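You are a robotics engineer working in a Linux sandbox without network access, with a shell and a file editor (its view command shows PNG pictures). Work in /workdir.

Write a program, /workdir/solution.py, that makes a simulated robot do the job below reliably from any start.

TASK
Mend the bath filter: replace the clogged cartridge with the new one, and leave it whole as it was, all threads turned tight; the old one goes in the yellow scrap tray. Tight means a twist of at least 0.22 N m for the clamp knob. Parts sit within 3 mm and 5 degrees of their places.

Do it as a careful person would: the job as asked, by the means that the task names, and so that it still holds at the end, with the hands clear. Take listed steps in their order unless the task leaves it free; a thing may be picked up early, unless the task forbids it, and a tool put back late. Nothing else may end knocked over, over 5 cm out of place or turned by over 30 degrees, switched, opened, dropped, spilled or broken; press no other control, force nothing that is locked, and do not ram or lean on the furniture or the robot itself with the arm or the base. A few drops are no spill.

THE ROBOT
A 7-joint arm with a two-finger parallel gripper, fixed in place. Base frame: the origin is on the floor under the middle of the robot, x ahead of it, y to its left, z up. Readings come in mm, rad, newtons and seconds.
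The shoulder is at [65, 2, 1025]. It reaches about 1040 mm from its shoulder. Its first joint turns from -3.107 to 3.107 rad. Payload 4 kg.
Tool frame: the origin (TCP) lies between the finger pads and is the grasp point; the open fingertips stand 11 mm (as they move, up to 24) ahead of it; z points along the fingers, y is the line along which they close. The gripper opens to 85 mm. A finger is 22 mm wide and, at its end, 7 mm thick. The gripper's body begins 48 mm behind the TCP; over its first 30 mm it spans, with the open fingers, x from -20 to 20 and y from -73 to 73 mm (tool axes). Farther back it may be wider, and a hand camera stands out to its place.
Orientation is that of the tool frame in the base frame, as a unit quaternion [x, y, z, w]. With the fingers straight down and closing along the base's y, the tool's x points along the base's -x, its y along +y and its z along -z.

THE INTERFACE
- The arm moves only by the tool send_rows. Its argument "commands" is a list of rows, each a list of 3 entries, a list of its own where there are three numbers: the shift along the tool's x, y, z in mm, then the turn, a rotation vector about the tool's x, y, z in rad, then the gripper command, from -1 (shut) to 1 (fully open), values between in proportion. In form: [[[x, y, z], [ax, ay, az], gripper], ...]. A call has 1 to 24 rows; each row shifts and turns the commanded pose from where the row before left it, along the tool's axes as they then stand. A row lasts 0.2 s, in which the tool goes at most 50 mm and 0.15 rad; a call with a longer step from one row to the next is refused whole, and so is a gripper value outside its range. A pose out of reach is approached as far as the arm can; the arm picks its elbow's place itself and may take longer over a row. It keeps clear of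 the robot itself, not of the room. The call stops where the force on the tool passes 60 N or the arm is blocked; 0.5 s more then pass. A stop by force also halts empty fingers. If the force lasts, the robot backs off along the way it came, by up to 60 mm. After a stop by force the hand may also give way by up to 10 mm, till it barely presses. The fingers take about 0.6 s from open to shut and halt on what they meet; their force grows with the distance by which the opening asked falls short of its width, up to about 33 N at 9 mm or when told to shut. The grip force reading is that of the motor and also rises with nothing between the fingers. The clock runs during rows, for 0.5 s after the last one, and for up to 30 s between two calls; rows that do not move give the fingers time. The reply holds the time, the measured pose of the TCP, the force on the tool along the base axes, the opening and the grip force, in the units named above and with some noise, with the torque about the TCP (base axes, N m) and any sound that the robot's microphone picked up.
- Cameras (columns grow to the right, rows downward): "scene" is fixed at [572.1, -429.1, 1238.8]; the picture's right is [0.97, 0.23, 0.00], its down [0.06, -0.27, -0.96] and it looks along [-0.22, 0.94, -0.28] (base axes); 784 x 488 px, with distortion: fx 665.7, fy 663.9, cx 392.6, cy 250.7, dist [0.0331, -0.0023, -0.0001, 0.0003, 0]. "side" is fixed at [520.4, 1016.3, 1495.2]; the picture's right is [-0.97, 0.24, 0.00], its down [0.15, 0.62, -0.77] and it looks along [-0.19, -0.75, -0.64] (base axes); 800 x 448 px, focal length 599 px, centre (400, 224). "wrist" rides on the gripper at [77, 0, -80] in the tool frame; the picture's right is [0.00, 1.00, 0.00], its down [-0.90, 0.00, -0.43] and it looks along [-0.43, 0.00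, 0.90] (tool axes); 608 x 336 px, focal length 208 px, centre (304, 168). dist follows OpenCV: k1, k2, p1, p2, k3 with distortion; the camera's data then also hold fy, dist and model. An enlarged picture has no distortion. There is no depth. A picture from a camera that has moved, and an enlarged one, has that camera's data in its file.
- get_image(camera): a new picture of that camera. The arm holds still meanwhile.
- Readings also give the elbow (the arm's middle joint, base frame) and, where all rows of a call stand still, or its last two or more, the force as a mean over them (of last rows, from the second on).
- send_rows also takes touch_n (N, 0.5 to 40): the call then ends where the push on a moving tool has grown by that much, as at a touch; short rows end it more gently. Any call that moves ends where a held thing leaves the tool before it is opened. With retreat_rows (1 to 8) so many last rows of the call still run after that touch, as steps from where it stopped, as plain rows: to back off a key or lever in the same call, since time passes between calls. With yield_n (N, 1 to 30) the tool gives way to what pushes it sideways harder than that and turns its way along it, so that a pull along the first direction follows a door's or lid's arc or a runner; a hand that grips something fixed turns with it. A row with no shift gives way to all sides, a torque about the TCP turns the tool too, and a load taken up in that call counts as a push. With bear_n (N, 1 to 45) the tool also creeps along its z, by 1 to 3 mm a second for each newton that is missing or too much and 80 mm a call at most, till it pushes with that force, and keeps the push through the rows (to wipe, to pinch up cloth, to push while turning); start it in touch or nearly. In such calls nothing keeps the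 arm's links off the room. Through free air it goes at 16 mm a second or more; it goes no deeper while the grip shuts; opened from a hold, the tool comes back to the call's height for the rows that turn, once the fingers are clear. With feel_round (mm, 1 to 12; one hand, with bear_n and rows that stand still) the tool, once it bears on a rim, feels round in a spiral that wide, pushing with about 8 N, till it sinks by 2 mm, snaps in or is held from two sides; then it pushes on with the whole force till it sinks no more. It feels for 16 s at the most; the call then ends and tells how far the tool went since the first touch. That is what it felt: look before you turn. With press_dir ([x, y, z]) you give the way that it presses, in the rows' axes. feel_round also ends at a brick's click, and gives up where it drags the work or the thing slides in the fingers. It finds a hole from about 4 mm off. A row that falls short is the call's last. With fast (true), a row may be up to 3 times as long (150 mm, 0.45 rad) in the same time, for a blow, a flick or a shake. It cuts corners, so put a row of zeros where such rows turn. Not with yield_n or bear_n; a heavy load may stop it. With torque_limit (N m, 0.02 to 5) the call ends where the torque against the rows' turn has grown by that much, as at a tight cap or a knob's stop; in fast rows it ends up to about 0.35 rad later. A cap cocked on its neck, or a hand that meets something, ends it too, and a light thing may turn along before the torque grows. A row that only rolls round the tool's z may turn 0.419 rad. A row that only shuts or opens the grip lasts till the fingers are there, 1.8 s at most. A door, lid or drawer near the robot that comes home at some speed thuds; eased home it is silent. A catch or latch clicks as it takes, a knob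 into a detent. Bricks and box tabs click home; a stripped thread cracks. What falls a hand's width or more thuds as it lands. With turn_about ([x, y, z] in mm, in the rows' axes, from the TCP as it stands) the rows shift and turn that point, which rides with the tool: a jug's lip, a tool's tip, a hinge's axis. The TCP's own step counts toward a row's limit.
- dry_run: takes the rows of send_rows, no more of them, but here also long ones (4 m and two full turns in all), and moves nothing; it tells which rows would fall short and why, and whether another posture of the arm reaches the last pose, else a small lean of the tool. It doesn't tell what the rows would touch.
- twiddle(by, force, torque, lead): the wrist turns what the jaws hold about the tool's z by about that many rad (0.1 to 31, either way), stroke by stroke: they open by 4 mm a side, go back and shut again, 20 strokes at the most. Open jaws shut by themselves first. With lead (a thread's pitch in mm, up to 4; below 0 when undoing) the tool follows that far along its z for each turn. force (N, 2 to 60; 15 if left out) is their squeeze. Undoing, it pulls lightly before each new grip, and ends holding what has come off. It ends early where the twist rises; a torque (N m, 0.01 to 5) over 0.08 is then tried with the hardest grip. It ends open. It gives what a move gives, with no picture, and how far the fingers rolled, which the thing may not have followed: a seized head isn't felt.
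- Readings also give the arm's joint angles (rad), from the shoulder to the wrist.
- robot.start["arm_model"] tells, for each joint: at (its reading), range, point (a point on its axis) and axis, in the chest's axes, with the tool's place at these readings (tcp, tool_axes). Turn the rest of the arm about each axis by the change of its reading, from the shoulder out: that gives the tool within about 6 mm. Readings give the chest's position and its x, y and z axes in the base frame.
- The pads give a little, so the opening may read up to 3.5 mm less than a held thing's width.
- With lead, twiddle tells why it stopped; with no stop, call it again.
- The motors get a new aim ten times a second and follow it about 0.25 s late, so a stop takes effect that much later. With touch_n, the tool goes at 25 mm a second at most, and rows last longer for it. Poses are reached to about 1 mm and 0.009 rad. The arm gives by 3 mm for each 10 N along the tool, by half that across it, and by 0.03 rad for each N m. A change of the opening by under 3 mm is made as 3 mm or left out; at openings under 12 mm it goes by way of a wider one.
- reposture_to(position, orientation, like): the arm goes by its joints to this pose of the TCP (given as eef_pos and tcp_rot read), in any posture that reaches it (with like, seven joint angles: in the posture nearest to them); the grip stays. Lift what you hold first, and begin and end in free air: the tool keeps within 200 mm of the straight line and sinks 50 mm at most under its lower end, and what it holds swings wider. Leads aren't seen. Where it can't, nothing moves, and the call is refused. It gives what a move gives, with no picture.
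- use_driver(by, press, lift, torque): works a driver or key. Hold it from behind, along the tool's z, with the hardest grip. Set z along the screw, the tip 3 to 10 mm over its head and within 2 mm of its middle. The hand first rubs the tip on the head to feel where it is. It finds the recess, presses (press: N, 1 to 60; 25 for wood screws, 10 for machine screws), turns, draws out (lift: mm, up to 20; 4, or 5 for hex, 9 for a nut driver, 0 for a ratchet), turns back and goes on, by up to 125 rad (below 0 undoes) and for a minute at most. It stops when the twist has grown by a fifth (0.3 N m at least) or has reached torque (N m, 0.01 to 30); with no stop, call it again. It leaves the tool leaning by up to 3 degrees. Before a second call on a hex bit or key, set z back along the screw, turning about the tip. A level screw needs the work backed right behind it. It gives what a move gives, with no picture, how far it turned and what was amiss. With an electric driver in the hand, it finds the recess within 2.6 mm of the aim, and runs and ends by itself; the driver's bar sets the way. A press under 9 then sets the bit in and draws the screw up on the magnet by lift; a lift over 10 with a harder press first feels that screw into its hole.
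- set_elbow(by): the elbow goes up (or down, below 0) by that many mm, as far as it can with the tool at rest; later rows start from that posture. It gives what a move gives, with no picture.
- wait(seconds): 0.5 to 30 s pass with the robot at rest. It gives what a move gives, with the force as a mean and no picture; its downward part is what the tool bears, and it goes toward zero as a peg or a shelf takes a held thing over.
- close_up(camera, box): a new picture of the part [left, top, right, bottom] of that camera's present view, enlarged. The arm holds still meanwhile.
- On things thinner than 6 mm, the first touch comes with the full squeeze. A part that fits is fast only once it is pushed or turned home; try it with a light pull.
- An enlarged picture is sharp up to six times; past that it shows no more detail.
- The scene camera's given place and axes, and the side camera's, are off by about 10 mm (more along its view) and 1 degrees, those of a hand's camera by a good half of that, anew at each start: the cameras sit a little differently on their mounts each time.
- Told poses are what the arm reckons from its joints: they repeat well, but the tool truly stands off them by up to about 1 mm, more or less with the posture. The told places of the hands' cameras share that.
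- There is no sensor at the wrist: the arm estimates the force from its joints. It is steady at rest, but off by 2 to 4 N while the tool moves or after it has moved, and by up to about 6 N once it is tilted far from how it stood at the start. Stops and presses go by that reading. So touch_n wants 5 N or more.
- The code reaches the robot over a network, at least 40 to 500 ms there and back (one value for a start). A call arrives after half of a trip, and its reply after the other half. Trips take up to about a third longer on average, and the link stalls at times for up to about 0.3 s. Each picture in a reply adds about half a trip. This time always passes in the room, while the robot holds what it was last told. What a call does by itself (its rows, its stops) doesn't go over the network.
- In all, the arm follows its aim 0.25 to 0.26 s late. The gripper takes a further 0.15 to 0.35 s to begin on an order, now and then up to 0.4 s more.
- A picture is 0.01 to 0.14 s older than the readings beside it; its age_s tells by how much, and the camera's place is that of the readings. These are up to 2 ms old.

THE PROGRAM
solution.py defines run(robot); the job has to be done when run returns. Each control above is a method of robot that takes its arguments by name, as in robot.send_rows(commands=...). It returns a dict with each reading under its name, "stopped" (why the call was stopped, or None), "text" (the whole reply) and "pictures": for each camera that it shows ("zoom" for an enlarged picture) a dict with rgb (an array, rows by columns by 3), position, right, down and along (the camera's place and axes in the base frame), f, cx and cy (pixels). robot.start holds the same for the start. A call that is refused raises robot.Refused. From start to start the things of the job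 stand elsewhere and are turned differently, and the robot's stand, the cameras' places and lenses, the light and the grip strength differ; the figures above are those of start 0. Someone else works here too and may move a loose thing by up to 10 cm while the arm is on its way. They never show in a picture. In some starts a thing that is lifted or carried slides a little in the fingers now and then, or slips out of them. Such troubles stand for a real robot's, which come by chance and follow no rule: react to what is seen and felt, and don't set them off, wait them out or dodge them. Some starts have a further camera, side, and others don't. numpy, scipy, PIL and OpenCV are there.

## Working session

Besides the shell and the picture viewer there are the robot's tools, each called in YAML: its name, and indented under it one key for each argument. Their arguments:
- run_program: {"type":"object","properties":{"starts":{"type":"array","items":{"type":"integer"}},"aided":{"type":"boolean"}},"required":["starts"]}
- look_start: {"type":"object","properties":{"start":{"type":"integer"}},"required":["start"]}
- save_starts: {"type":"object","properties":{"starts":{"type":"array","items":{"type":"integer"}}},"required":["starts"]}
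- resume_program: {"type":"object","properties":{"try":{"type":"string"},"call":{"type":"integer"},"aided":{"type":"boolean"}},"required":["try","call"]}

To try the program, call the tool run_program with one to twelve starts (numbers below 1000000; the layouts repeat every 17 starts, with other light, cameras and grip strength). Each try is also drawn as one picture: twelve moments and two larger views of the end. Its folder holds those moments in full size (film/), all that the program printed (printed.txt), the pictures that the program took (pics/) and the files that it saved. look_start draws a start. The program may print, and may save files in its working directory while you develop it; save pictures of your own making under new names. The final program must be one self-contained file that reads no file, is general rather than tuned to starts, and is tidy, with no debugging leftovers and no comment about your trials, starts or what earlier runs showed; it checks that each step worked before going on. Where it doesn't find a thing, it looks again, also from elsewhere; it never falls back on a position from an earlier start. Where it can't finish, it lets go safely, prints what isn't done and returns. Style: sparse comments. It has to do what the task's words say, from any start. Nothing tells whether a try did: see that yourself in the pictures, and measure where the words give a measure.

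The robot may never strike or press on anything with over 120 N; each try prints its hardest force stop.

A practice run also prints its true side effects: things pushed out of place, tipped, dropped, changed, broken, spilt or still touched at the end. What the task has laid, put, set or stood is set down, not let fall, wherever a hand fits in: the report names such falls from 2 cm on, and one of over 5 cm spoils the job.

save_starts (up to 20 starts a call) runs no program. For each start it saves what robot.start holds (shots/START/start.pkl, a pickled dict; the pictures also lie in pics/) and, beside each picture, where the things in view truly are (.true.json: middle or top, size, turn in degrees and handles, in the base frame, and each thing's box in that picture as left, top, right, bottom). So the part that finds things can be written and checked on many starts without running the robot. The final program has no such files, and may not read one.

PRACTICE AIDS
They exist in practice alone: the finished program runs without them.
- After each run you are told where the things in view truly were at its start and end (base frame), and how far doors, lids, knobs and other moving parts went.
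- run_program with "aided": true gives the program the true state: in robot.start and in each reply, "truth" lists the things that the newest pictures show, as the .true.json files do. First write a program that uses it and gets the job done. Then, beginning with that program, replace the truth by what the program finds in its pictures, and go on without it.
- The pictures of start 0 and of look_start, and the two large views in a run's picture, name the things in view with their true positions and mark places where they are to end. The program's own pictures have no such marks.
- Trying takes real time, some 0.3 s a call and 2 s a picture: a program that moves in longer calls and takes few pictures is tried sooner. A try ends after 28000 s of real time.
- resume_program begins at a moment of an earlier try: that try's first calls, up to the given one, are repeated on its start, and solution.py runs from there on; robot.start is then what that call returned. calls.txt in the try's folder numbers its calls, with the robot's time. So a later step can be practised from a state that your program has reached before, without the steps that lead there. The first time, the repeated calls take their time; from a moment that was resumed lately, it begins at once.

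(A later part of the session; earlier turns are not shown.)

View /tmp/scene0.png

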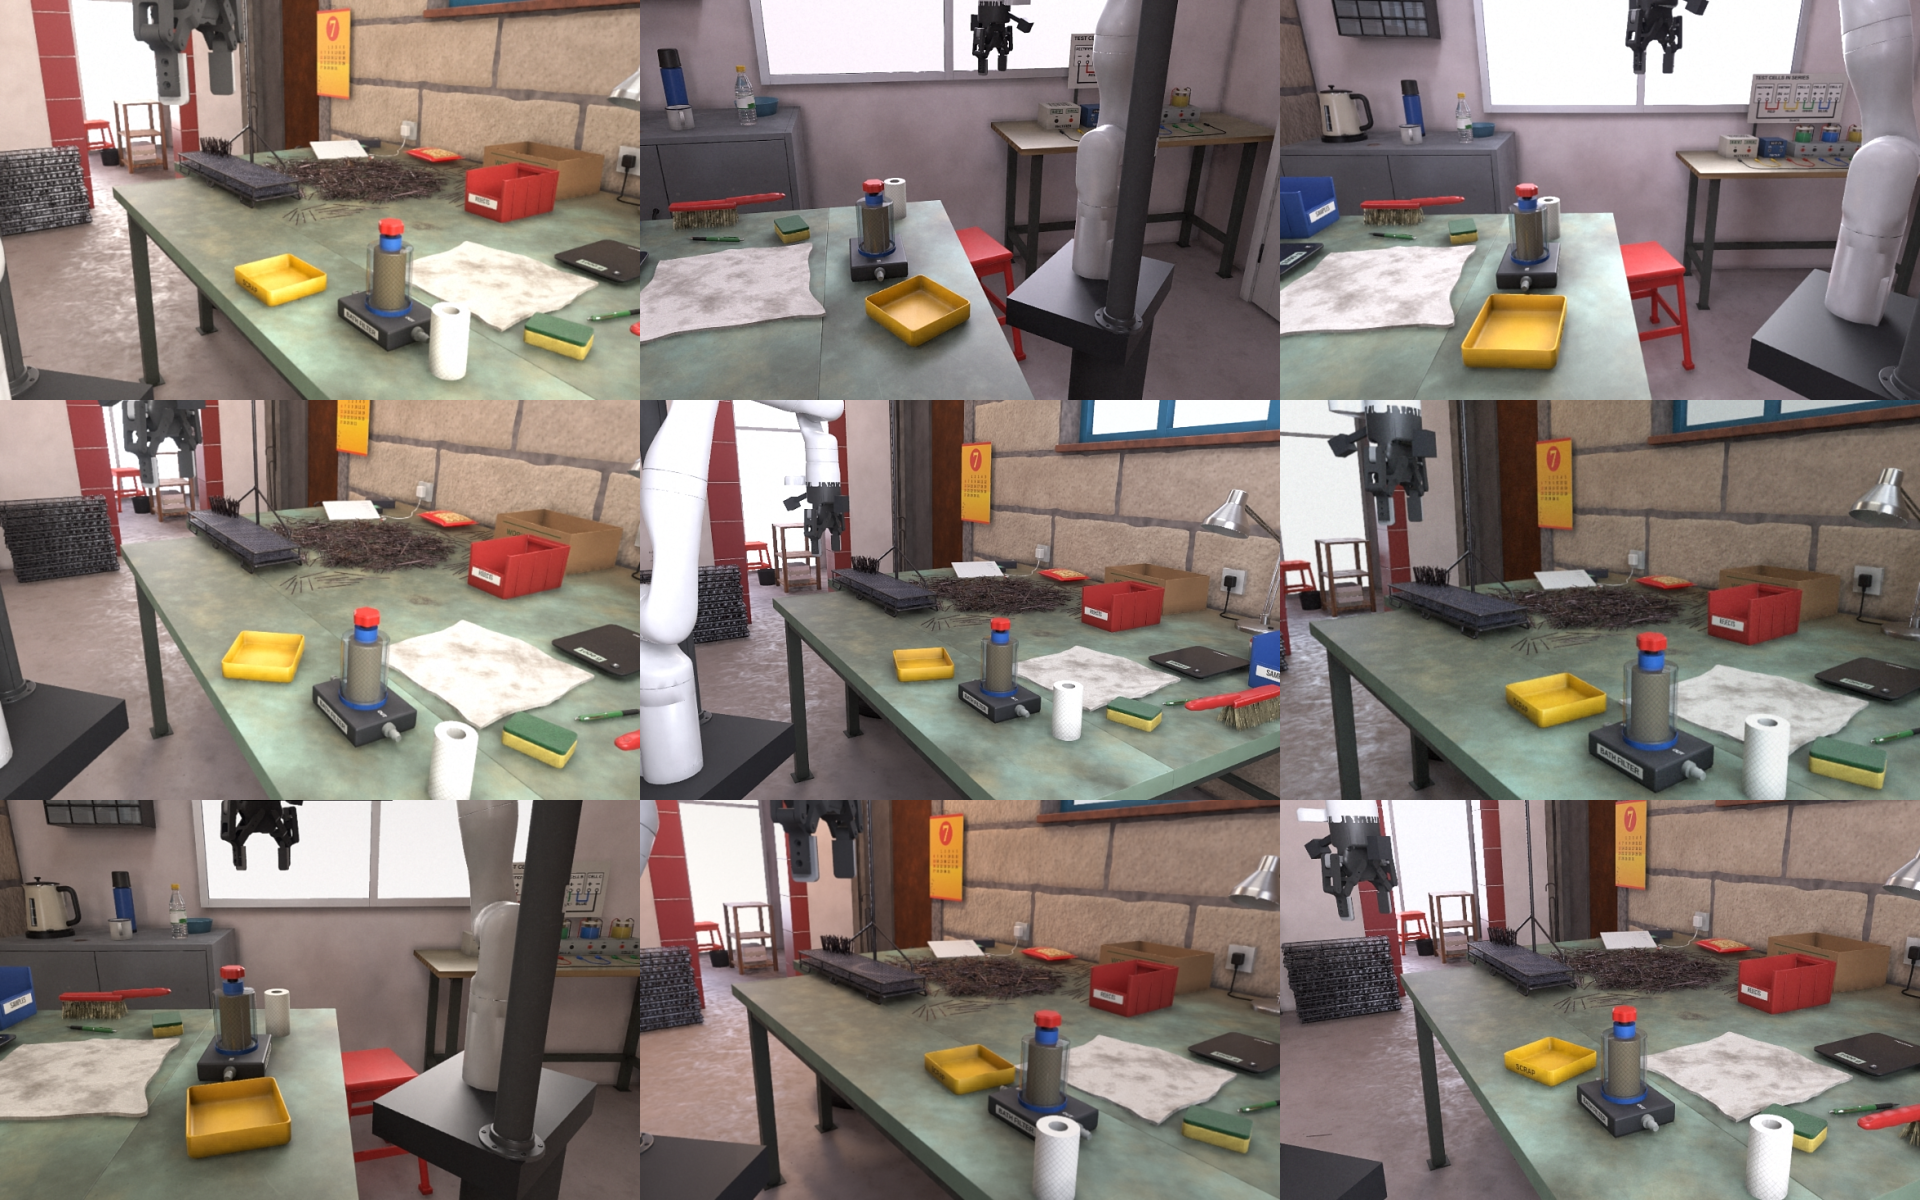

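View /tmp/scene1.png

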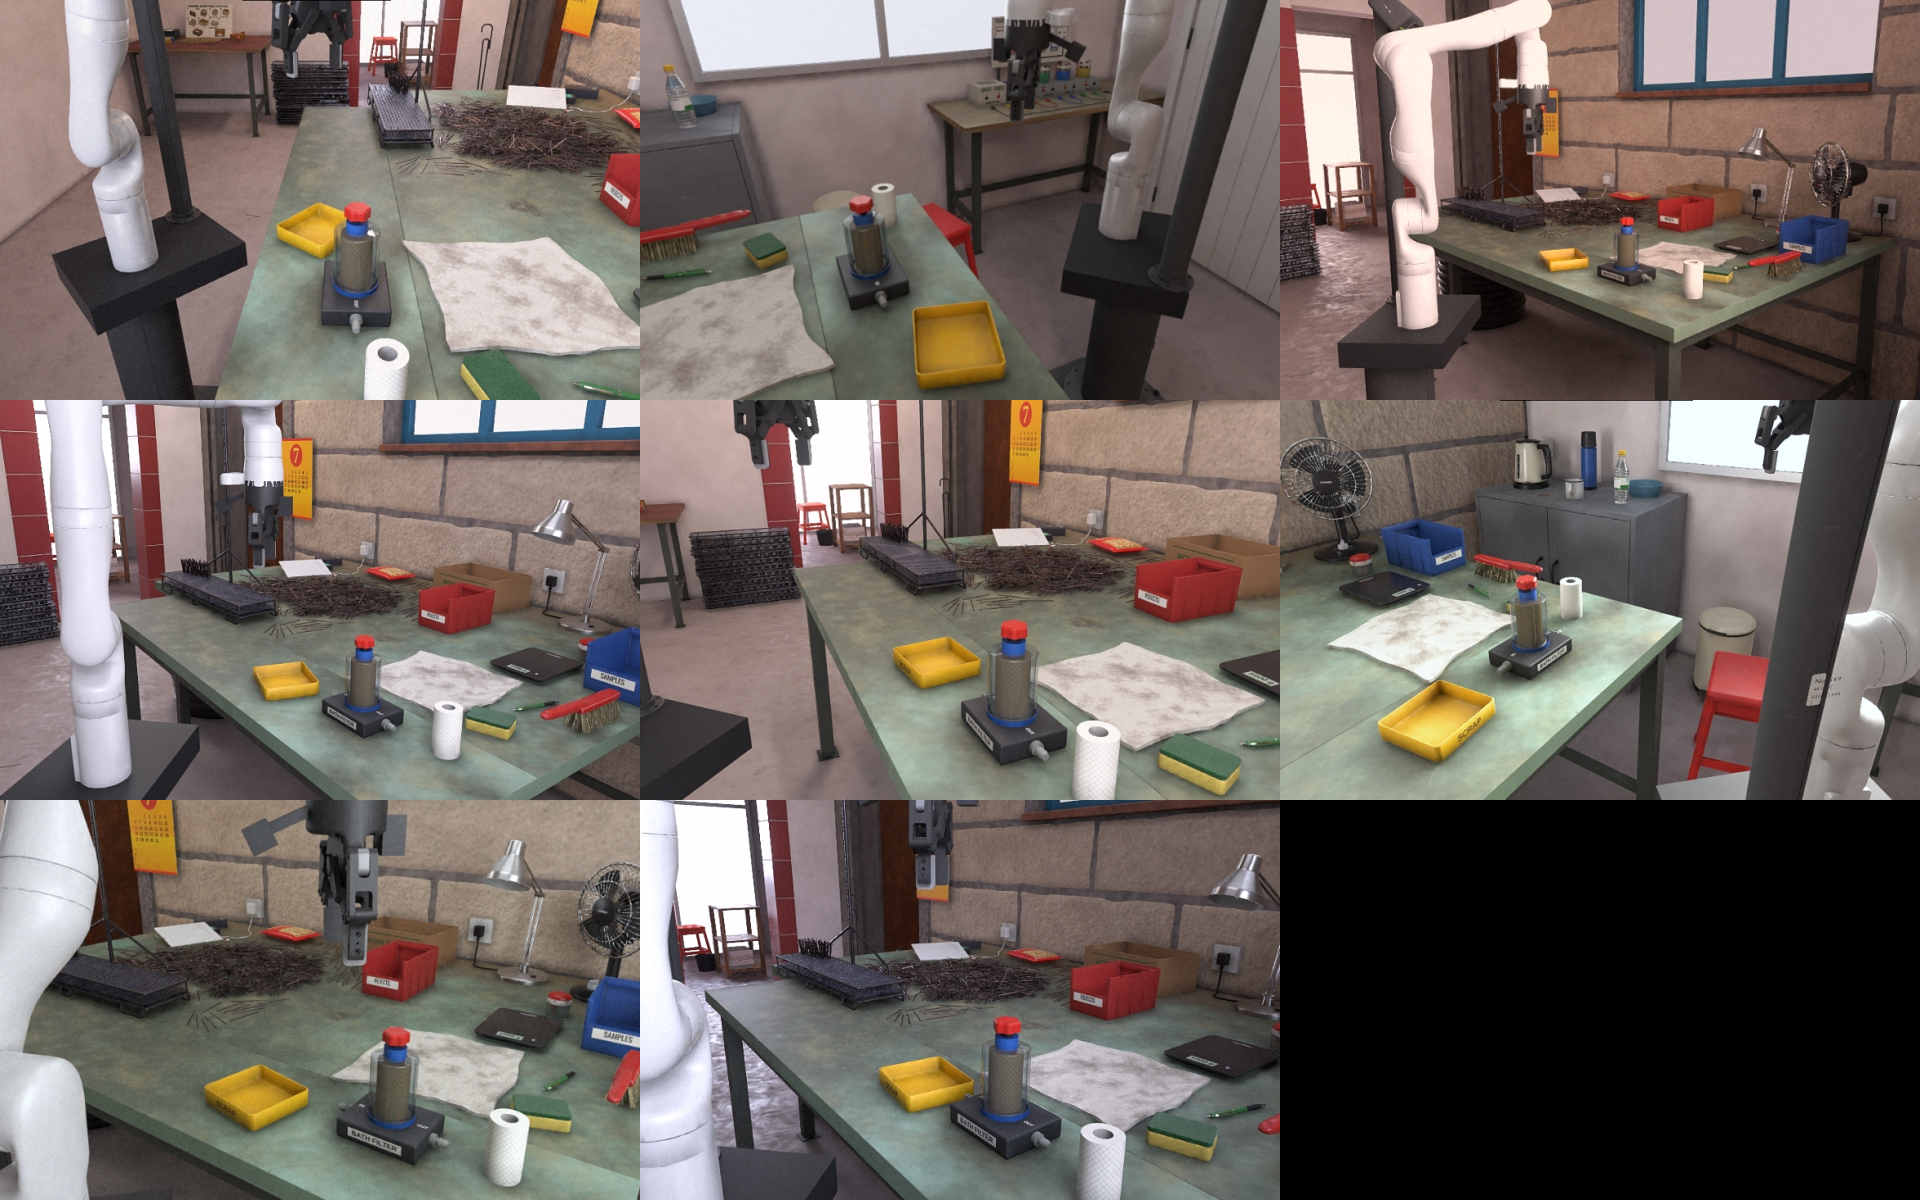

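View /tmp/wrist0.png

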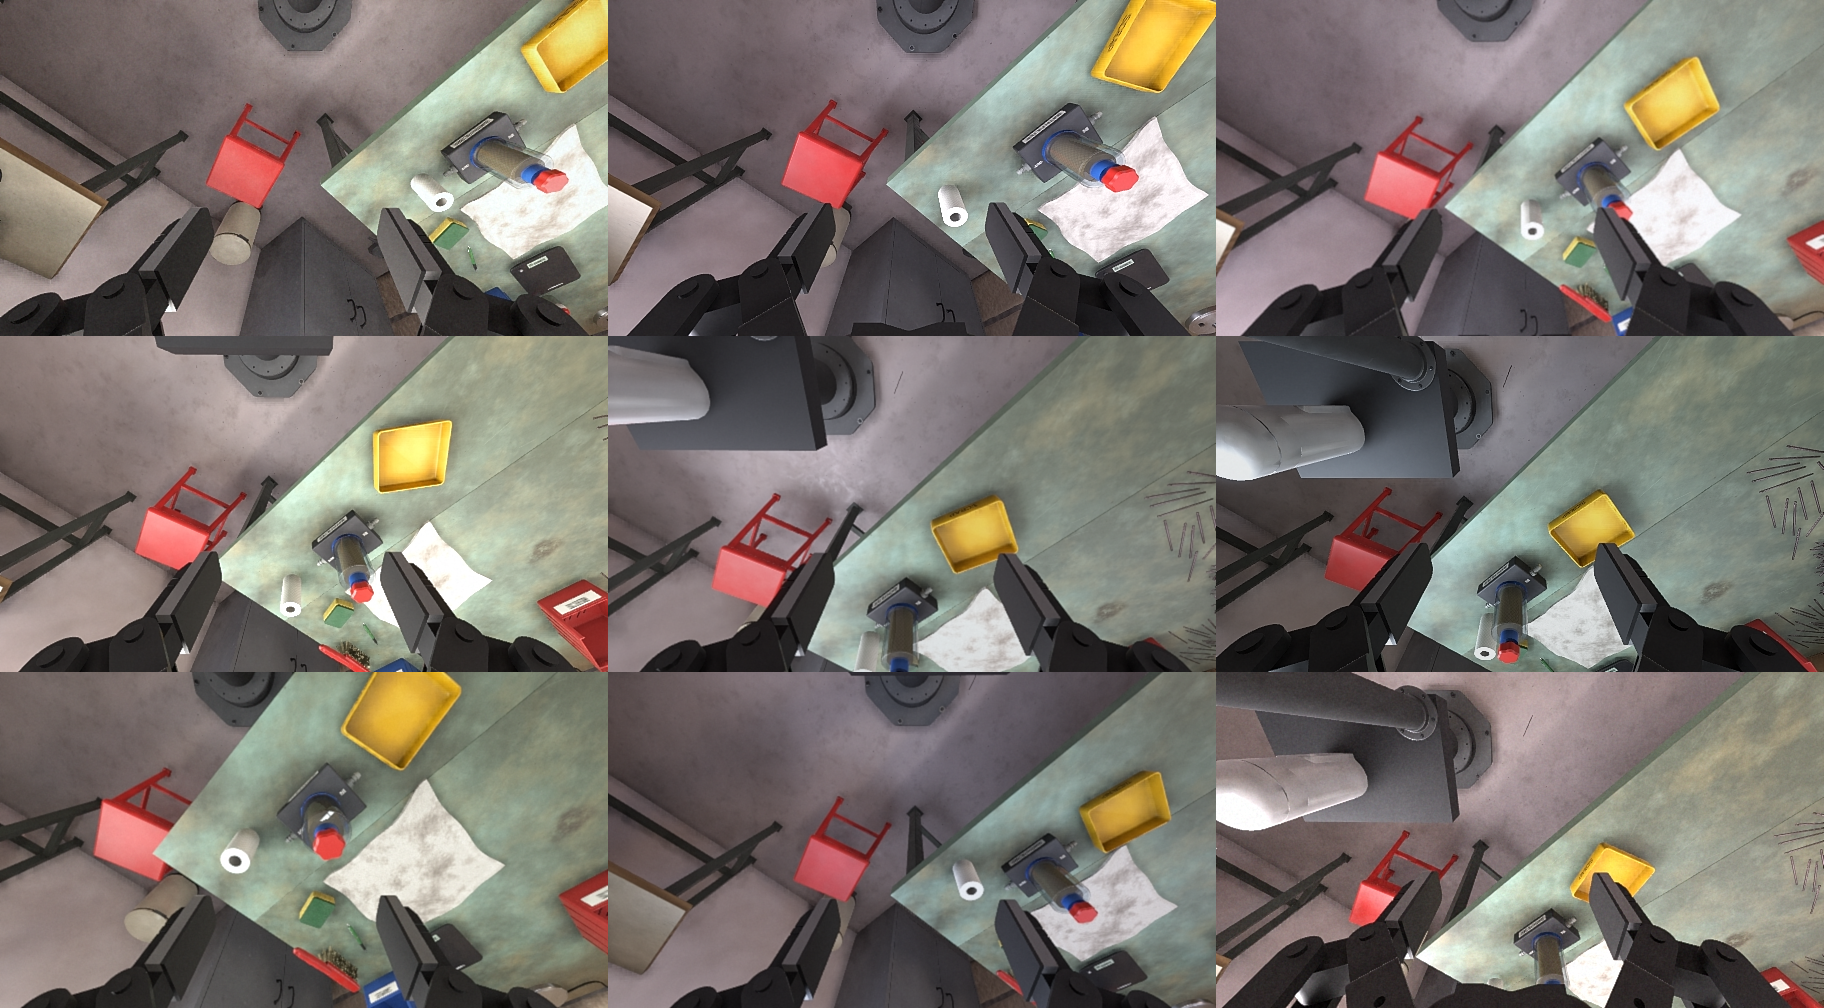

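```bash
cd /workdir; mkdir -p dev; cat > dev/base.py <<'E'
import numpy as np, pickle
from scipy.spatial.transform import Rotation as Rot

def down(yaw):
    return Rot.from_euler('z', yaw).as_matrix() @ np.diag([-1., 1., -1.])

class Arm:
    def __init__(s, robot):
        s.r = robot; s.last = robot.start; s.g = 1.0; s.shots=[]
    @property
    def p(s): return np.array(s.last['eef_pos'], float)
    @property
    def R(s): return Rot.from_quat(s.last['tcp_rot']).as_matrix()
    def note(s, tag):
        l = s.last
        print(tag, 't', l['time'], 'p', l['eef_pos'], 'q', l['tcp_rot'], 'F', l['force'], 'T', l['wrist_torque'], 'open', l['opening'], l['gripper_force'], 'stop', l['stopped'], 'j', l['joint angles'])
    def rows(s, p, R, step=45, turn=0.14):
        p0, R0 = s.p, s.R
        rv = Rot.from_matrix(R0.T @ R).as_rotvec()
        n = int(max(1, np.ceil(np.linalg.norm(p - p0) / step), np.ceil(np.linalg.norm(rv) / turn)))
        out = []
        for i in range(n):
            Ri = R0 @ Rot.from_rotvec(rv * i / n).as_matrix()
            out.append([(Ri.T @ (p - p0) / n).tolist(), (rv / n).tolist(), s.g])
        return out
    def go(s, p, R=None, step=45, tag='go', **kw):
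        p = np.array(p, float); R = s.R if R is None else R
        rows = s.rows(p, R, step)
        for i in range(0, len(rows), 24):
            s.last = s.r.send_rows(commands=rows[i:i+24], **kw)
            if s.last['stopped']: break
        s.note(tag + ' ' + str(np.round(p,1)))
        return s.last
    def grip(s, g):
        s.g = g
        s.last = s.r.send_rows(commands=[[[0,0,0],[0,0,0],g]])
        s.note('grip')
    def shot(s, cam='wrist', box=None):
        r = s.r.get_image(camera=cam) if box is None else s.r.close_up(camera=cam, box=box)
        s.shots.append(r)
        return r
    def dump(s):
        pickle.dump(s.shots, open('shots.pkl','wb'))

def project(c, P):
    d = np.asarray(P, float) - c['position']
    z = d @ c['along']
    return np.stack([c['cx'] + c['f'] * (d @ c['right']) / z, c['cy'] + c['f'] * (d @ c['down']) / z], -1)

def truth(r):
    return {t['name']: t for t in r['truth']}
E
cat > dev/e1.py <<'E'
def run(robot):
    a = Arm(robot)
    print(robot.start['truth'])
    T = truth(robot.start)
    k = np.array(T['clamp knob']['centre'])
    yaw = np.arctan2(k[1], k[0]-65)
    R = down(yaw)
    u = np.array([np.cos(yaw), np.sin(yaw), 0])
    r = a.go(k + [0,0,150], R)
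    print(r['text']); print(r.keys(), r['pictures'].keys())
    r = a.shot(); print(r['text'], r.keys())
    def zoom(cam, P, half):
        c = a.shot(cam)['pictures'][cam]
        x, y = project(c, P)
        r = a.shot(cam, [int(x-half), int(y-half), int(x+half), int(y+half)])
        print({k:(v.shape if k=='rgb' else v) for k,v in r['pictures']['zoom'].items()})
    zoom('wrist', k, 40)
    zoom('scene', k-[0,0,70], 80)
    zoom('side', k-[0,0,70], 80)
    a.go(k + [0,0,50], R)
    zoom('wrist', k, 60)
    a.go(k + [0,0,50] - 120*u, R)
    a.go(k + [0,0,-20] - 120*u, R)
    zoom('wrist', k-[0,0,60], 100)
    a.go(k + [0,0,150] - 120*u, R)
    a.dump()
E
cat dev/base.py dev/e1.py > solution.py
```

```text
(no output)
```

run_program:
  starts: [0]
  aided: true

```text
start 0: the program ran to its end; ended at 8 s after 16 calls; force stops 0; side effects: none; picture: runs/002_start0/film.png
truly, at the start (base frame, mm): new cartridge middle [600.0, 332.0, 810.0], turned 74.0 degrees; filter bowl middle [495.0, 453.0, 862.0], turned -45.0 degrees; clamp knob middle [495.0, 453.0, 941.0], turned -45.0 degrees; clogged cartridge middle [495.0, 453.0, 854.0], turned -45.0 degrees; yellow scrap tray top [258.0, 563.0, 764.0], turned -41.0 degrees
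truly, at the end (base frame, mm): new cartridge middle [600.0, 332.0, 810.0], turned 74.0 degrees; filter bowl middle [495.0, 453.0, 862.0], turned -45.0 degrees; clamp knob middle [495.0, 453.0, 941.0], turned -45.0 degrees; clogged cartridge middle [495.0, 453.0, 854.0], turned -45.0 degrees; yellow scrap tray top [258.0, 563.0, 764.0], turned -41.0 degrees; filter base middle [495.0, 453.0, 850.0], turned -45.0 degrees
.0, 0.0001, 0.0], [-0.0001, 1.0, 0.0], [0.0, 0.0, 1.0]]
dict_keys(['stopped', 'text', 'time', 'eef_pos', 'tcp_rot', 'force', 'wrist_torque', 'opening', 'gripper_force', 'joint angles', 'elbow', 'out of reach, approached as far as the arm can', "joints allow a turn about the tool's z of", 'chest position', 'chest axes', 'truth', 'pictures']) dict_keys([])
taken dict_keys(['stopped', 'text', 'taken', 'truth', 'pictures'])
{'position': array([ 379. ,  229.8, 1219. ]), 'right': array([-0.4561,  0.8899,  0.0066]), 'down': array([0.8031, 0.4083, 0.4339]), 'along': array([ 0.3835,  0.2032, -0.9009]), 'f': 874.8, 'cx': -65.6, 'cy': 4.2, 'age_s': 0.108, 'rgb': (336, 608, 3)}
{'position': array([ 572.1, -429.1, 1238.8]), 'right': array([0.9736, 0.2284, 0.    ]), 'down': array([ 0.0629, -0.2683, -0.9613]), 'along': array([-0.2195,  0.9359, -0.2756]), 'f': 2030.2, 'cx': 123.0, 'cy': 5.2, 'age_s': 0.107, 'rgb': (488, 784, 3)}
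{'position': array([ 520.4, 1016.3, 1495.2]), 'right': array([-0.9704,  0.2415,  0.    ]), 'down': array([ 0.1543,  0.6201, -0.7692]), 'along': array([-0.1857, -0.7464, -0.6391]), 'f': 1677.9, 'cx': 629.6, 'cy': -33.6, 'age_s': 0.118, 'rgb': (448, 800, 3)}
go [495. 453. 991.] t 4.3 p [449.1, 267.2, 1137.3] q [-0.234, 0.972, 0.005, 0.002] F [0.5, -1.3, 0.8] T [0.36, 0.09, 0.11] open 85.2 0.0 stop None j [3.063, -0.693, 1.662, 1.115, 0.723, 1.854, 2.489]
{'position': array([ 380.5,  231.9, 1217.1]), 'right': array([-0.4559,  0.89  ,  0.0074]), 'down': array([0.8029, 0.4077, 0.4348]), 'along': array([ 0.384 ,  0.2042, -0.9005]), 'f': 583.2, 'cx': 60.4, 'cy': 61.6, 'age_s': 0.13, 'rgb': (336, 608, 3)}
go [412.4 366.  991. ] t 5.8 p [445.0, 278.2, 1118.1] q [-0.257, 0.966, 0.009, 0.006] F [-0.6, -0.5, 1.9] T [0.2, -0.09, 0.15] open 85.2 0.1 stop None j [3.061, -0.785, 1.511, 1.183, 0.834, 1.859, 2.414]
go [412.4 366.  921. ] t 6.7 p [441.9, 286.5, 1099.1] q [-0.266, 0.964, 0.008, 0.01] F [0.3, -0.1, 1.0] T [0.03, -0.14, 0.01] open 85.2 0.1 stop None j [3.061, -0.789, 1.539, 1.243, 0.829, 1.796, 2.405]
{'position': array([ 375. ,  245.8, 1177.4]), 'right': array([-0.5121,  0.8589,  0.0109]), 'down': array([0.7685, 0.4525, 0.4523]), 'along': array([ 0.3836,  0.2399, -0.8918]), 'f': 349.9, 'cx': 194.8, 'cy': 117.6, 'age_s': 0.129, 'rgb': (336, 608, 3)}
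go [ 412.4  366.  1091. ] t 7.8 p [442.1, 287.3, 1099.5] q [-0.27, 0.963, 0.009, 0.01] F [-0.9, -0.2, 1.3] T [0.06, -0.07, 0.07] open 85.2 0.1 stop None j [3.061, -0.757, 1.592, 1.243, 0.789, 1.768, 2.443]
```

```bash
cd /workdir; ls -R runs/002_start0; cut -c1-700 runs/002_start0/printed.txt | head -40; cat runs/002_start0/calls.txt | cut -c1-300
```

```text
runs/002_start0:
calls.txt
film
film.png
pics
printed.txt
shots.pkl
solution.py

runs/002_start0/film:
00_0s.png
01_0s.png
02_0s.png
03_3s.png
04_3s.png
05_3s.png
06_3s.png
07_3s.png
08_3s.png
09_8s.png
10_8s.png
11_8s.png

runs/002_start0/pics:
000_scene.json
000_scene.png
000_side.json
000_side.png
000_wrist.json
000_wrist.png
002_wrist.json
002_wrist.png
003_wrist.json
003_wrist.png
004_zoom.json
004_zoom.png
005_scene.json
005_scene.png
006_zoom.json
006_zoom.png
007_side.json
007_side.png
008_zoom.json
008_zoom.png
010_wrist.json
010_wrist.png
011_zoom.json
011_zoom.png
014_wrist.json
014_wrist.png
015_zoom.json
015_zoom.png
[{'name': 'new cartridge', 'centre': [600.0, 332.0, 810.0], 'size': [56.0, 56.0, 100.0], 'yaw': 74.0, 'tilt': 0, 'foot_top_z': [760.0, 860.0]}, {'name': 'filter bowl', 'centre': [495.0, 453.0, 862.0], 'size': [80.0, 80.0, 132.0], 'yaw': -45.0, 'tilt': 0, 'foot_top_z': [796.0, 928.0]}, {'name': 'clamp knob', 'centre': [495.0, 453.0, 941.0], 'size': [42.0, 42.0, 26.0], 'yaw': -45.0, 'tilt': 0, 'foot_top_z': [928.0, 954.0]}, {'name': 'clogged cartridge', 'centre': [495.0, 453.0, 854.0], 'size': [56.0, 56.0, 100.0], 'yaw': -45.0, 'tilt': 0, 'foot_top_z': [804.0, 904.0]}, {'name': 'yellow scrap tray', 'top': [258.0, 563.0, 764.0], 'size': [144.0, 134.0], 'yaw': -41.0}]
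go [ 495.  453. 1091.] t 2.2 p [447.1, 265.4, 1139.4] q [-0.235, 0.972, 0.004, 0.001] F [0.1, -0.1, 2.1] T [0.1, 0.13, 0.06] open 85.2 0.1 stop None j [3.061, -0.665, 1.707, 1.115, 0.684, 1.838, 2.517]
time: 2.2
eef_pos: [447.1, 265.4, 1139.4]
tcp_rot: [-0.235, 0.972, 0.004, 0.001]
force: [0.1, -0.1, 2.1]
wrist_torque: [0.1, 0.13, 0.06]
opening: 85.2
gripper_force: 0.1
joint angles: [3.061, -0.665, 1.707, 1.115, 0.684, 1.838, 2.517]
elbow: [314.8, -8.0, 1360.0]
out of reach, approached as far as the arm can: row 7 (row 7: joint 1 at its end (1 is at the shoulder); short by 23.0 mm and 0.035 rad)
joints allow a turn about the tool's z of: [5.585, -0.524]
chest position: [-0.0, 0.1, 1024.7]
chest axes: [[1.0, 0.0001, 0.0], [-0.0001, 1.0, 0.0], [0.0, 0.0, 1.0]]
dict_keys(['stopped', 'text', 'time', 'eef_pos', 'tcp_rot', 'force', 'wrist_torque', 'opening', 'gripper_force', 'joint angles', 'elbow', 'out of reach, approached as far as the arm can', "joints allow a turn about the tool's z of", 'chest position', 'chest axes', 'truth', 'pictures']) dict_keys([])
taken dict_keys(['stopped', 'text', 'taken', 'truth', 'pictures'])
{'position': array([ 379. ,  229.8, 1219. ]), 'right': array([-0.4561,  0.8899,  0.0066]), 'down': array([0.8031, 0.4083, 0.4339]), 'along': array([ 0.3835,  0.2032, -0.9009]), 'f': 874.8, 'cx': -65.6, 'cy': 4.2, 'age_s': 0.108, 'rgb': (336, 608, 3)}
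{'position': array([ 572.1, -429.1, 1238.8]), 'right': array([0.9736, 0.2284, 0.    ]), 'down': array([ 0.0629, -0.2683, -0.9613]), 'along': array([-0.2195,  0.9359, -0.2756]), 'f': 2030.2, 'cx': 123.0, 'cy': 5.2, 'age_s': 0.107, 'rgb': (488, 784, 3)}
{'position': array([ 520.4, 1016.3, 1495.2]), 'right': array([-0.9704,  0.2415,  0.    ]), 'down': array([ 0.1543,  0.6201, -0.7692]), 'along': array([-0.1857, -0.7464, -0.6391]), 'f': 1677.9, 'cx': 629.6, 'cy': -33.6, 'age_s': 0.118, 'rgb': (448, 800, 3)}
go [495. 453. 991.] t 4.3 p [449.1, 267.2, 1137.3] q [-0.234, 0.972, 0.005, 0.002] F [0.5, -1.3, 0.8] T [0.36, 0.09, 0.11] open 85.2 0.0 stop None j [3.063, -0.693, 1.662, 1.115, 0.723, 1.854, 2.489]
{'position': array([ 380.5,  231.9, 1217.1]), 'right': array([-0.4559,  0.89  ,  0.0074]), 'down': array([0.8029, 0.4077, 0.4348]), 'along': array([ 0.384 ,  0.2042, -0.9005]), 'f': 583.2, 'cx': 60.4, 'cy': 61.6, 'age_s': 0.13, 'rgb': (336, 608, 3)}
go [412.4 366.  991. ] t 5.8 p [445.0, 278.2, 1118.1] q [-0.257, 0.966, 0.009, 0.006] F [-0.6, -0.5, 1.9] T [0.2, -0.09, 0.15] open 85.2 0.1 stop None j [3.061, -0.785, 1.511, 1.183, 0.834, 1.859, 2.414]
go [412.4 366.  921. ] t 6.7 p [441.9, 286.5, 1099.1] q [-0.266, 0.964, 0.008, 0.01] F [0.3, -0.1, 1.0] T [0.03, -0.14, 0.01] open 85.2 0.1 stop None j [3.061, -0.789, 1.539, 1.243, 0.829, 1.796, 2.405]
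{'position': array([ 375. ,  245.8, 1177.4]), 'right': array([-0.5121,  0.8589,  0.0109]), 'down': array([0.7685, 0.4525, 0.4523]), 'along': array([ 0.3836,  0.2399, -0.8918]), 'f': 349.9, 'cx': 194.8, 'cy': 117.6, 'age_s': 0.129, 'rgb': (336, 608, 3)}
go [ 412.4  366.  1091. ] t 7.8 p [442.1, 287.3, 1099.5] q [-0.27, 0.963, 0.009, 0.01] F [-0.9, -0.2, 1.3] T [0.06, -0.07, 0.07] open 85.2 0.1 stop None j [3.061, -0.757, 1.592, 1.243, 0.789, 1.768, 2.443]
1 2.2 s send_rows
2 2.3 s get_image
3 2.5 s get_image
4 2.6 s close_up
5 2.8 s get_image
6 3.0 s close_up
7 3.2 s get_image
8 3.4 s close_up
9 4.3 s send_rows
10 4.4 s get_image
11 4.6 s close_up
12 5.8 s send_rows
13 6.7 s send_rows
14 6.8 s get_image
15 7.0 s close_up
16 7.8 s send_rows
```

```bash
cd /workdir; cat > dev/e1.py <<'E'
def run(robot):
    a = Arm(robot)
    T = truth(robot.start)
    k = np.array(T['clamp knob']['centre'])
    az = np.arctan2(k[1], k[0]-65)
    yaw = az - np.pi/2
    R = down(yaw)
    u = np.array([np.cos(yaw), np.sin(yaw), 0])
    a.last = robot.reposture_to(position=(k+[0,0,150]).tolist(), orientation=Rot.from_matrix(R).as_quat().tolist(), like=[az,0.4,0,1.2,0,1.5,np.pi/2])
    print(a.last['text'])
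    def zoom(cam, P, half):
        c = a.shot(cam)['pictures'][cam]
        x, y = project(c, P)
        r = a.shot(cam, [int(x-half), int(y-half), int(x+half), int(y+half)])
    zoom('wrist', k, 40)
    zoom('scene', k-[0,0,70], 80)
    zoom('side', k-[0,0,70], 80)
    a.go(k + [0,0,50], R)
    zoom('wrist', k, 60)
    a.go(k + [0,0,50] - 100*u, R)
    a.go(k + [0,0,-20] - 100*u, R)
    zoom('wrist', k-[0,0,60], 100)
    a.go(k + [0,0,50] - 100*u, R)
    a.go(k + [0,0,50], R)
    a.go(k + [0,0,2], R, step=15)
    a.shot()
    for i in range(6):
        a.last = robot.twiddle(by=-12, force=20, lead=-1.5)
        print(a.last['text'])
        print(truth(a.shot()).get('clamp knob'))
        if a.last['opening'] < 43: break
    a.g = -1
    zoom('scene', k-[0,0,20], 50)
    a.go(a.p + [0,0,40], step=10)
    zoom('scene', k-[0,0,0], 50)
    zoom('side', k-[0,0,0], 50)
    print(truth(a.shot()).get('clamp knob'))
    a.dump()
E
cat dev/base.py dev/e1.py > solution.py
```

```text
(no output)
```

run_program:
  starts: [0]
  aided: true

```text
start 0: the program crashed; ended at 11 s after 14 calls; force stops 0; side effects: none; picture: runs/003_start0/film.png
truly, at the start (base frame, mm): new cartridge middle [600.0, 332.0, 810.0], turned 74.0 degrees; filter bowl middle [495.0, 453.0, 862.0], turned -45.0 degrees; clamp knob middle [495.0, 453.0, 941.0], turned -45.0 degrees; clogged cartridge middle [495.0, 453.0, 854.0], turned -45.0 degrees; yellow scrap tray top [258.0, 563.0, 764.0], turned -41.0 degrees
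truly, at the end (base frame, mm): new cartridge middle [600.0, 332.0, 810.0], turned 74.0 degrees; filter bowl middle [495.0, 453.0, 862.0], turned -45.0 degrees; clamp knob middle [495.0, 453.0, 941.0], turned -45.0 degrees; clogged cartridge middle [495.0, 453.0, 854.0], turned -45.0 degrees; yellow scrap tray top [258.0, 563.0, 764.0], turned -41.0 degrees; filter base middle [495.0, 453.0, 850.0], turned -45.0 degrees; yellow scrap tray middle [258.0, 563.0, 777.0], turned -41.0 degrees; stained cotton rag middle [677.0, 697.0, 763.0], its own corners [[432.0, 668.0, 767.0], [690.0, 468.0, 764.0], [900.0, 718.0, 765.0], [642.0, 918.0, 763.0]], 100% lying open; sponge middle [778.0, 453.0, 776.0]
time: 4.5
eef_pos: [494.6, 453.1, 1091.2]
tcp_rot: [0.369, 0.929, -0.001, 0.001]
force: [0.2, -0.6, 0.9]
wrist_torque: [0.16, 0.06, 0.19]
opening: 85.2
gripper_force: 0.1
joint angles: [0.826, 0.951, 0.222, 0.183, -0.197, 2.012, 1.606]
elbow: [296.8, 248.0, 1268.0]
chest position: [-0.0, 0.1, 1024.7]
chest axes: [[1.0, 0.0, 0.0], [0.0, 1.0, 0.0], [0.0, 0.0, 1.0]]
go [495. 453. 991.] t 6.9 p [495.3, 453.0, 991.4] q [0.373, 0.928, 0.002, -0.002] F [0.6, 0.8, 0.7] T [0.03, 0.1, 0.01] open 85.2 0.0 stop None j [0.85, 0.84, 0.147, 0.747, -0.113, 1.559, 1.625]
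go [422.5 521.8 991. ] t 9.3 p [423.3, 521.3, 990.5] q [0.371, 0.929, -0.001, -0.001] F [0.0, -0.9, 0.1] T [0.21, -0.02, 0.16] open 85.2 0.0 stop None j [1.002, 0.869, 0.133, 0.689, -0.103, 1.59, 1.466]
go [422.5 521.8 921. ] t 11.1 p [421.3, 522.4, 920.5] q [0.371, 0.929, 0.0, 0.002] F [0.0, -0.5, 0.4] T [0.28, -0.03, 0.13] open 85.2 0.0 stop None j [1.025, 0.887, 0.155, 0.883, -0.119, 1.379, 1.478]
Traceback (most recent call last):
  File "solution.py", line 73, in run
    zoom('wrist', k-[0,0,60], 100)
    ~~~~^^^^^^^^^^^^^^^^^^^^^^^^^^
  File "solution.py", line 65, in zoom
    r = a.shot(cam, [int(x-half), int(y-half), int(x+half), int(y+half)])
  File "solution.py", line 39, in shot
    r = s.r.get_image(camera=cam) if box is None else s.r.close_up(camera=cam, box=box)
                                                      ~~~~~~~~~~~~^^^^^^^^^^^^^^^^^^^^^
Refused: 390 is not a number from 0 to 336
```

```bash
cd /workdir; ls runs/003_start0/pics; cat > dev/mont.py <<'E'
import sys, numpy as np, cv2
from PIL import Image
out, cols, w = sys.argv[1], int(sys.argv[2]), int(sys.argv[3])
ims=[]
for f in sys.argv[4:]:
    im=np.array(Image.open(f).convert('RGB')); h=int(im.shape[0]*w/im.shape[1])
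    im=cv2.resize(im,(w,h),interpolation=cv2.INTER_AREA if w<im.shape[1] else cv2.INTER_CUBIC)
    cv2.putText(im,'/'.join(f.split('/')[-3::2]),(3,12),0,0.4,(0,255,255),1); ims.append(im)
H=max(i.shape[0] for i in ims)
ims=[np.pad(i,((0,H-i.shape[0]),(0,0),(0,0))) for i in ims]
while len(ims)%cols: ims.append(ims[0]*0)
Image.fromarray(np.vstack([np.hstack(ims[i:i+cols]) for i in range(0,len(ims),cols)])).save(out)
E
python3 dev/mont.py /tmp/m.png 2 784 runs/003_start0/pics/*zoom.png $(ls runs/003_start0/pics/*wrist.png | tail -2)
```

```text
000_scene.json
000_scene.png
000_side.json
000_side.png
000_wrist.json
000_wrist.png
002_wrist.json
002_wrist.png
003_zoom.json
003_zoom.png
004_scene.json
004_scene.png
005_zoom.json
005_zoom.png
006_side.json
006_side.png
007_zoom.json
007_zoom.png
009_wrist.json
009_wrist.png
010_zoom.json
010_zoom.png
014_wrist.json
014_wrist.png
```

View /tmp/m.png

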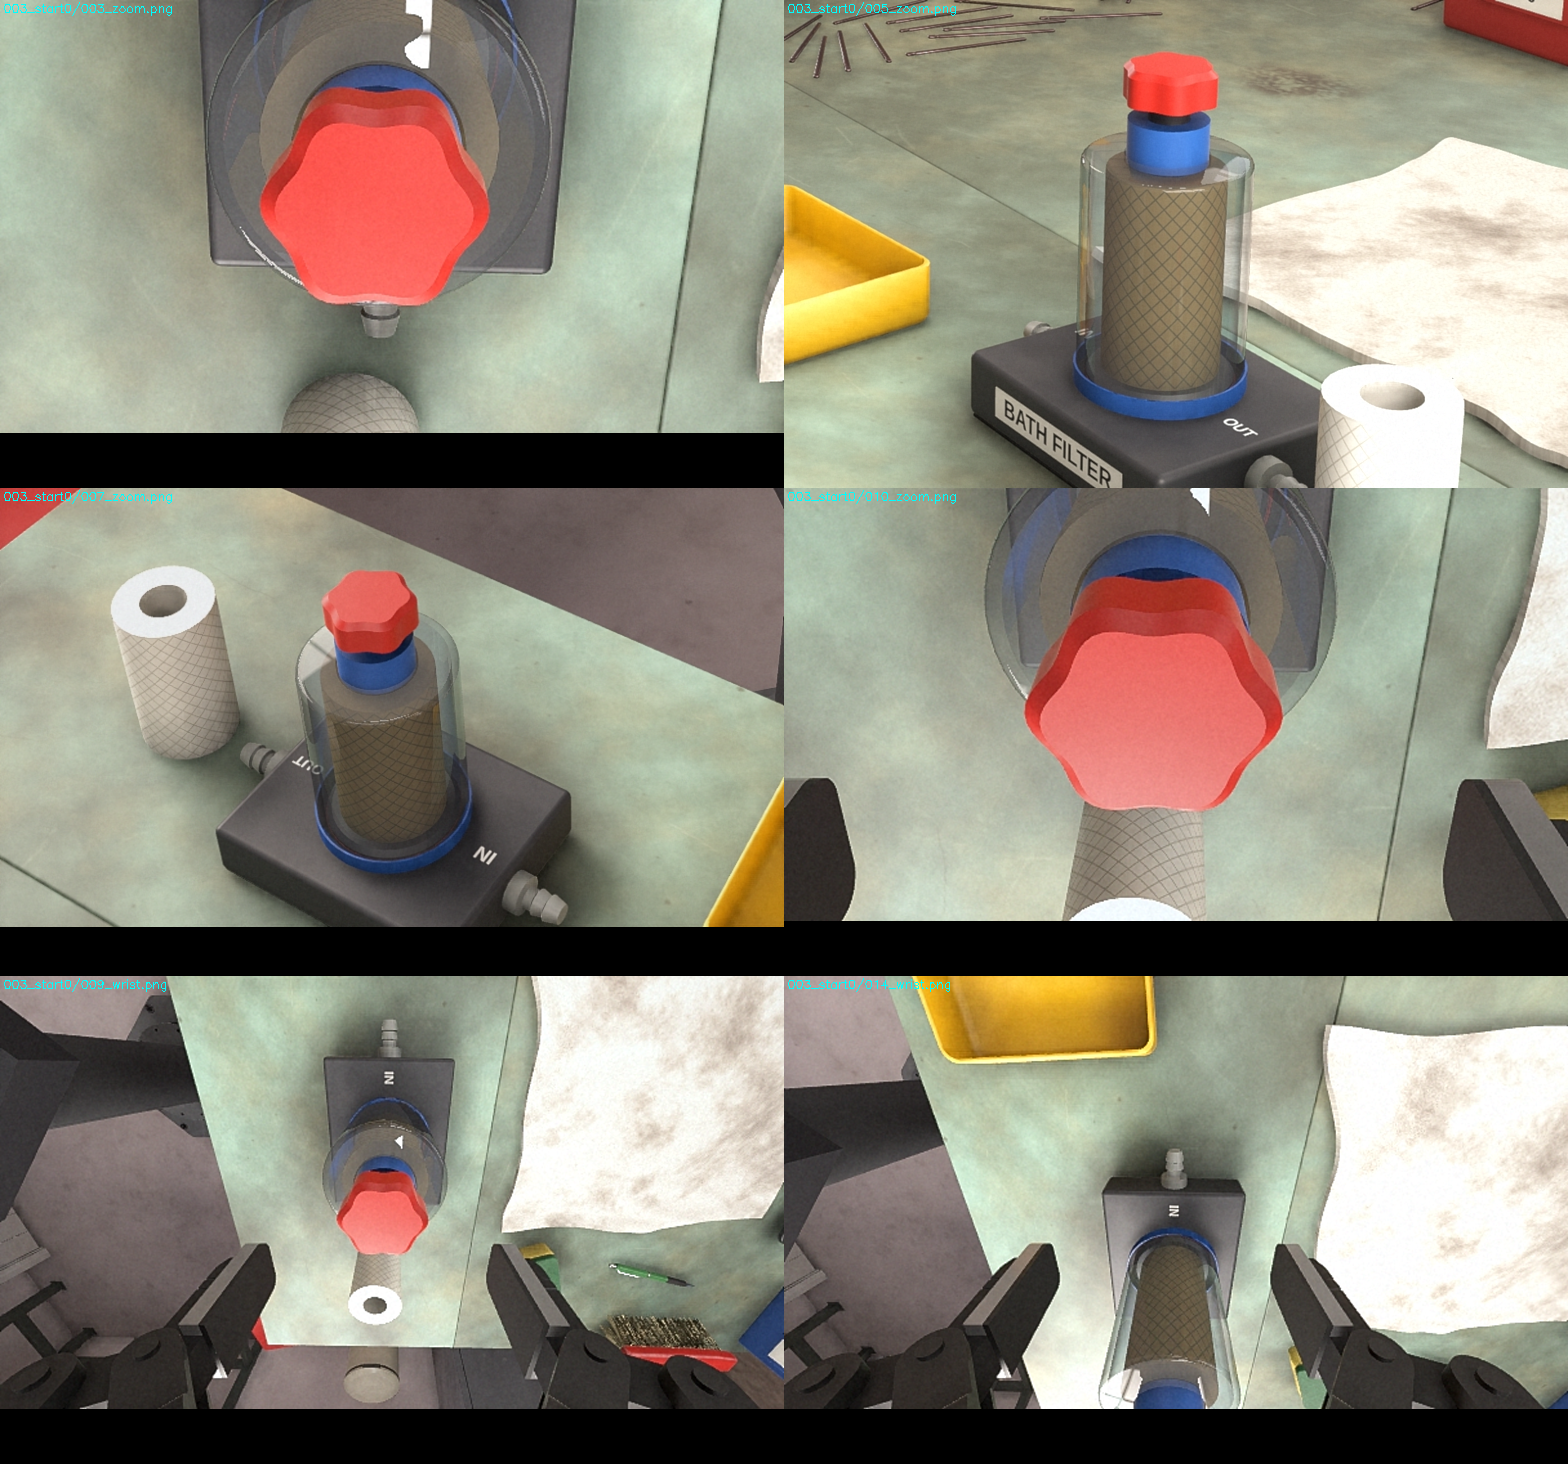

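```bash
cd /workdir; cat >> dev/base.py <<'E'

def zoom(a, cam, P, half):
    c = a.shot(cam)['pictures'][cam]
    x, y = project(c, P)
    H, W = c['rgb'].shape[:2]
    hx = half * W / H
    x = np.clip(x, hx, W-hx); y = np.clip(y, half, H-half)
    return a.shot(cam, [int(x-hx), int(y-half), int(x+hx), int(y+half)])
E
cat > dev/e1.py <<'E'
def run(robot):
    a = Arm(robot)
    T = truth(robot.start)
    k = np.array(T['clamp knob']['centre'])
    az = np.arctan2(k[1], k[0]-65)
    yaw = -np.pi/4
    R = down(yaw)
    u = np.array([np.cos(yaw), np.sin(yaw), 0])
    a.last = robot.reposture_to(position=(k+[0,0,100]).tolist(), orientation=Rot.from_matrix(R).as_quat().tolist(), like=[az,0.4,0,1.2,0,1.5,np.pi/2])
    a.go(k + [0,0,50], R)
    a.go(k + [0,0,14], R, step=15)
    a.go(k + [0,0,14], R, step=15)
    a.shot()
    a.grip(0.3)
    zoom(a,'scene', k-[0,0,0], 45)
    for i in range(6):
        a.last = robot.twiddle(by=-12, force=20, lead=-1.5)
        print(a.last['text'])
        print(truth(a.shot()).get('clamp knob'))
        if a.last['opening'] < 43: break
    a.g = -1
    zoom(a,'scene', k-[0,0,0], 45)
    a.go(a.p + [0,0,40], step=10)
    zoom(a,'scene', k+[0,0,10], 45)
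    zoom(a,'side', k+[0,0,10], 45)
    print(truth(a.shot()).get('clamp knob'))
    a.dump()
E
cat dev/base.py dev/e1.py > solution.py
```

```text
(no output)
```

run_program:
  starts: [0]
  aided: true

```text
start 0: the program ran to its end; ended at 240 s after 24 calls; force stops 0; side effects: bf knob is still touched; picture: runs/004_start0/film.png
truly, at the start (base frame, mm): new cartridge middle [600.0, 332.0, 810.0], turned 74.0 degrees; filter bowl middle [495.0, 453.0, 862.0], turned -45.0 degrees; clamp knob middle [495.0, 453.0, 941.0], turned -45.0 degrees; clogged cartridge middle [495.0, 453.0, 854.0], turned -45.0 degrees; yellow scrap tray top [258.0, 563.0, 764.0], turned -41.0 degrees
truly, at the end (base frame, mm): new cartridge middle [600.0, 332.0, 810.0], turned 74.0 degrees; filter bowl middle [495.0, 453.0, 862.0], turned -45.0 degrees; clamp knob middle [495.0, 453.0, 994.0], turned 37.0 degrees; clogged cartridge middle [495.0, 453.0, 854.0], turned -45.0 degrees; yellow scrap tray top [258.0, 563.0, 764.0], turned -41.0 degrees; filter base middle [495.0, 453.0, 850.0], turned -45.0 degrees; yellow scrap tray middle [258.0, 563.0, 777.0], turned -41.0 degrees; sponge middle [778.0, 453.0, 776.0]; stained cotton rag middle [677.0, 697.0, 763.0], its own corners [[432.0, 668.0, 767.0], [690.0, 468.0, 764.0], [900.0, 718.0, 765.0], [642.0, 918.0, 763.0]], 100% lying open
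.07, 0.21, 0.17]
opening: 62.0
gripper_force: 0.2
joint angles: [0.744, 0.85, -0.155, 0.84, 0.11, 1.454, 0.935]
elbow: [295.9, 208.8, 1303.1]
chest position: [-0.0, 0.1, 1024.7]
chest axes: [[1.0, 0.0, 0.0], [0.0, 1.0, 0.0], [0.0, 0.0, 1.0]]
fingers rolled: -12.008
strokes: 5
{'name': 'clamp knob', 'centre': [495.0, 453.0, 943.0], 'size': [42.0, 42.0, 26.0], 'yaw': -78.0, 'tilt': 0, 'foot_top_z': [930.0, 956.0]}
time: 154.9
eef_pos: [494.3, 453.4, 963.7]
tcp_rot: [0.816, 0.578, 0.0, -0.004]
force: [-0.3, 0.6, 0.2]
mean force: [-0.29, 0.62, 0.12]
wrist_torque: [-0.01, -0.17, 0.1]
opening: 62.0
gripper_force: 0.1
joint angles: [0.75, 0.85, -0.136, 0.822, 0.093, 1.473, 0.382]
elbow: [295.2, 211.0, 1302.9]
chest position: [-0.0, 0.1, 1024.7]
chest axes: [[1.0, 0.0, 0.0], [0.0, 1.0, 0.0], [0.0, 0.0, 1.0]]
fingers rolled: -12.008
strokes: 6
{'name': 'clamp knob', 'centre': [495.0, 453.0, 946.0], 'size': [42.0, 42.0, 26.0], 'yaw': -111.0, 'tilt': 0, 'foot_top_z': [933.0, 959.0]}
time: 217.0
eef_pos: [494.6, 454.0, 967.0]
tcp_rot: [-0.329, 0.944, 0.001, 0.0]
force: [0.6, -0.3, 1.4]
mean force: [0.55, -0.27, 1.4]
wrist_torque: [0.05, 0.05, 0.18]
opening: 62.0
gripper_force: 0.1
joint angles: [0.592, 0.918, -0.641, 0.799, 0.494, 1.536, 2.777]
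elbow: [339.0, 179.9, 1284.2]
chest position: [-0.0, 0.1, 1024.7]
chest axes: [[1.0, 0.0, 0.0], [0.0, 1.0, 0.0], [0.0, 0.0, 1.0]]
fingers rolled: -12.008
strokes: 5
{'name': 'clamp knob', 'centre': [495.0, 453.0, 948.0], 'size': [42.0, 42.0, 26.0], 'yaw': -143.0, 'tilt': 0, 'foot_top_z': [935.0, 961.0]}
time: 236.9
eef_pos: [493.8, 453.9, 972.5]
tcp_rot: [-0.329, 0.944, 0.001, 0.003]
force: [-0.6, 0.4, 0.2]
wrist_torque: [0.02, -0.07, 0.07]
opening: 42.0
gripper_force: 32.5
joint angles: [0.592, 0.911, -0.648, 0.796, 0.499, 1.543, 2.775]
elbow: [337.8, 178.9, 1286.0]
chest position: [-0.0, 0.1, 1024.7]
chest axes: [[1.0, 0.0, 0.0], [0.0, 1.0, 0.0], [0.0, 0.0, 1.0]]
fingers rolled: -3.142
strokes: 2
stopped: it has come off its thread and is still held
{'name': 'clamp knob', 'centre': [495.0, 453.0, 953.0], 'size': [42.0, 42.0, 26.0], 'yaw': 37.0, 'tilt': 0, 'foot_top_z': [940.0, 967.0]}
go [ 493.8  453.9 1012.5] t 239.0 p [493.9, 454.2, 1012.5] q [-0.33, 0.944, 0.001, 0.002] F [-0.2, -0.8, 1.0] T [0.24, 0.08, 0.09] open 42.0 32.6 stop None j [0.623, 0.902, -0.644, 0.67, 0.496, 1.662, 2.806]
{'name': 'clamp knob', 'centre': [495.0, 453.0, 994.0], 'size': [42.0, 42.0, 26.0], 'yaw': 37.0, 'tilt': 0, 'foot_top_z': [981.0, 1007.0]}
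```

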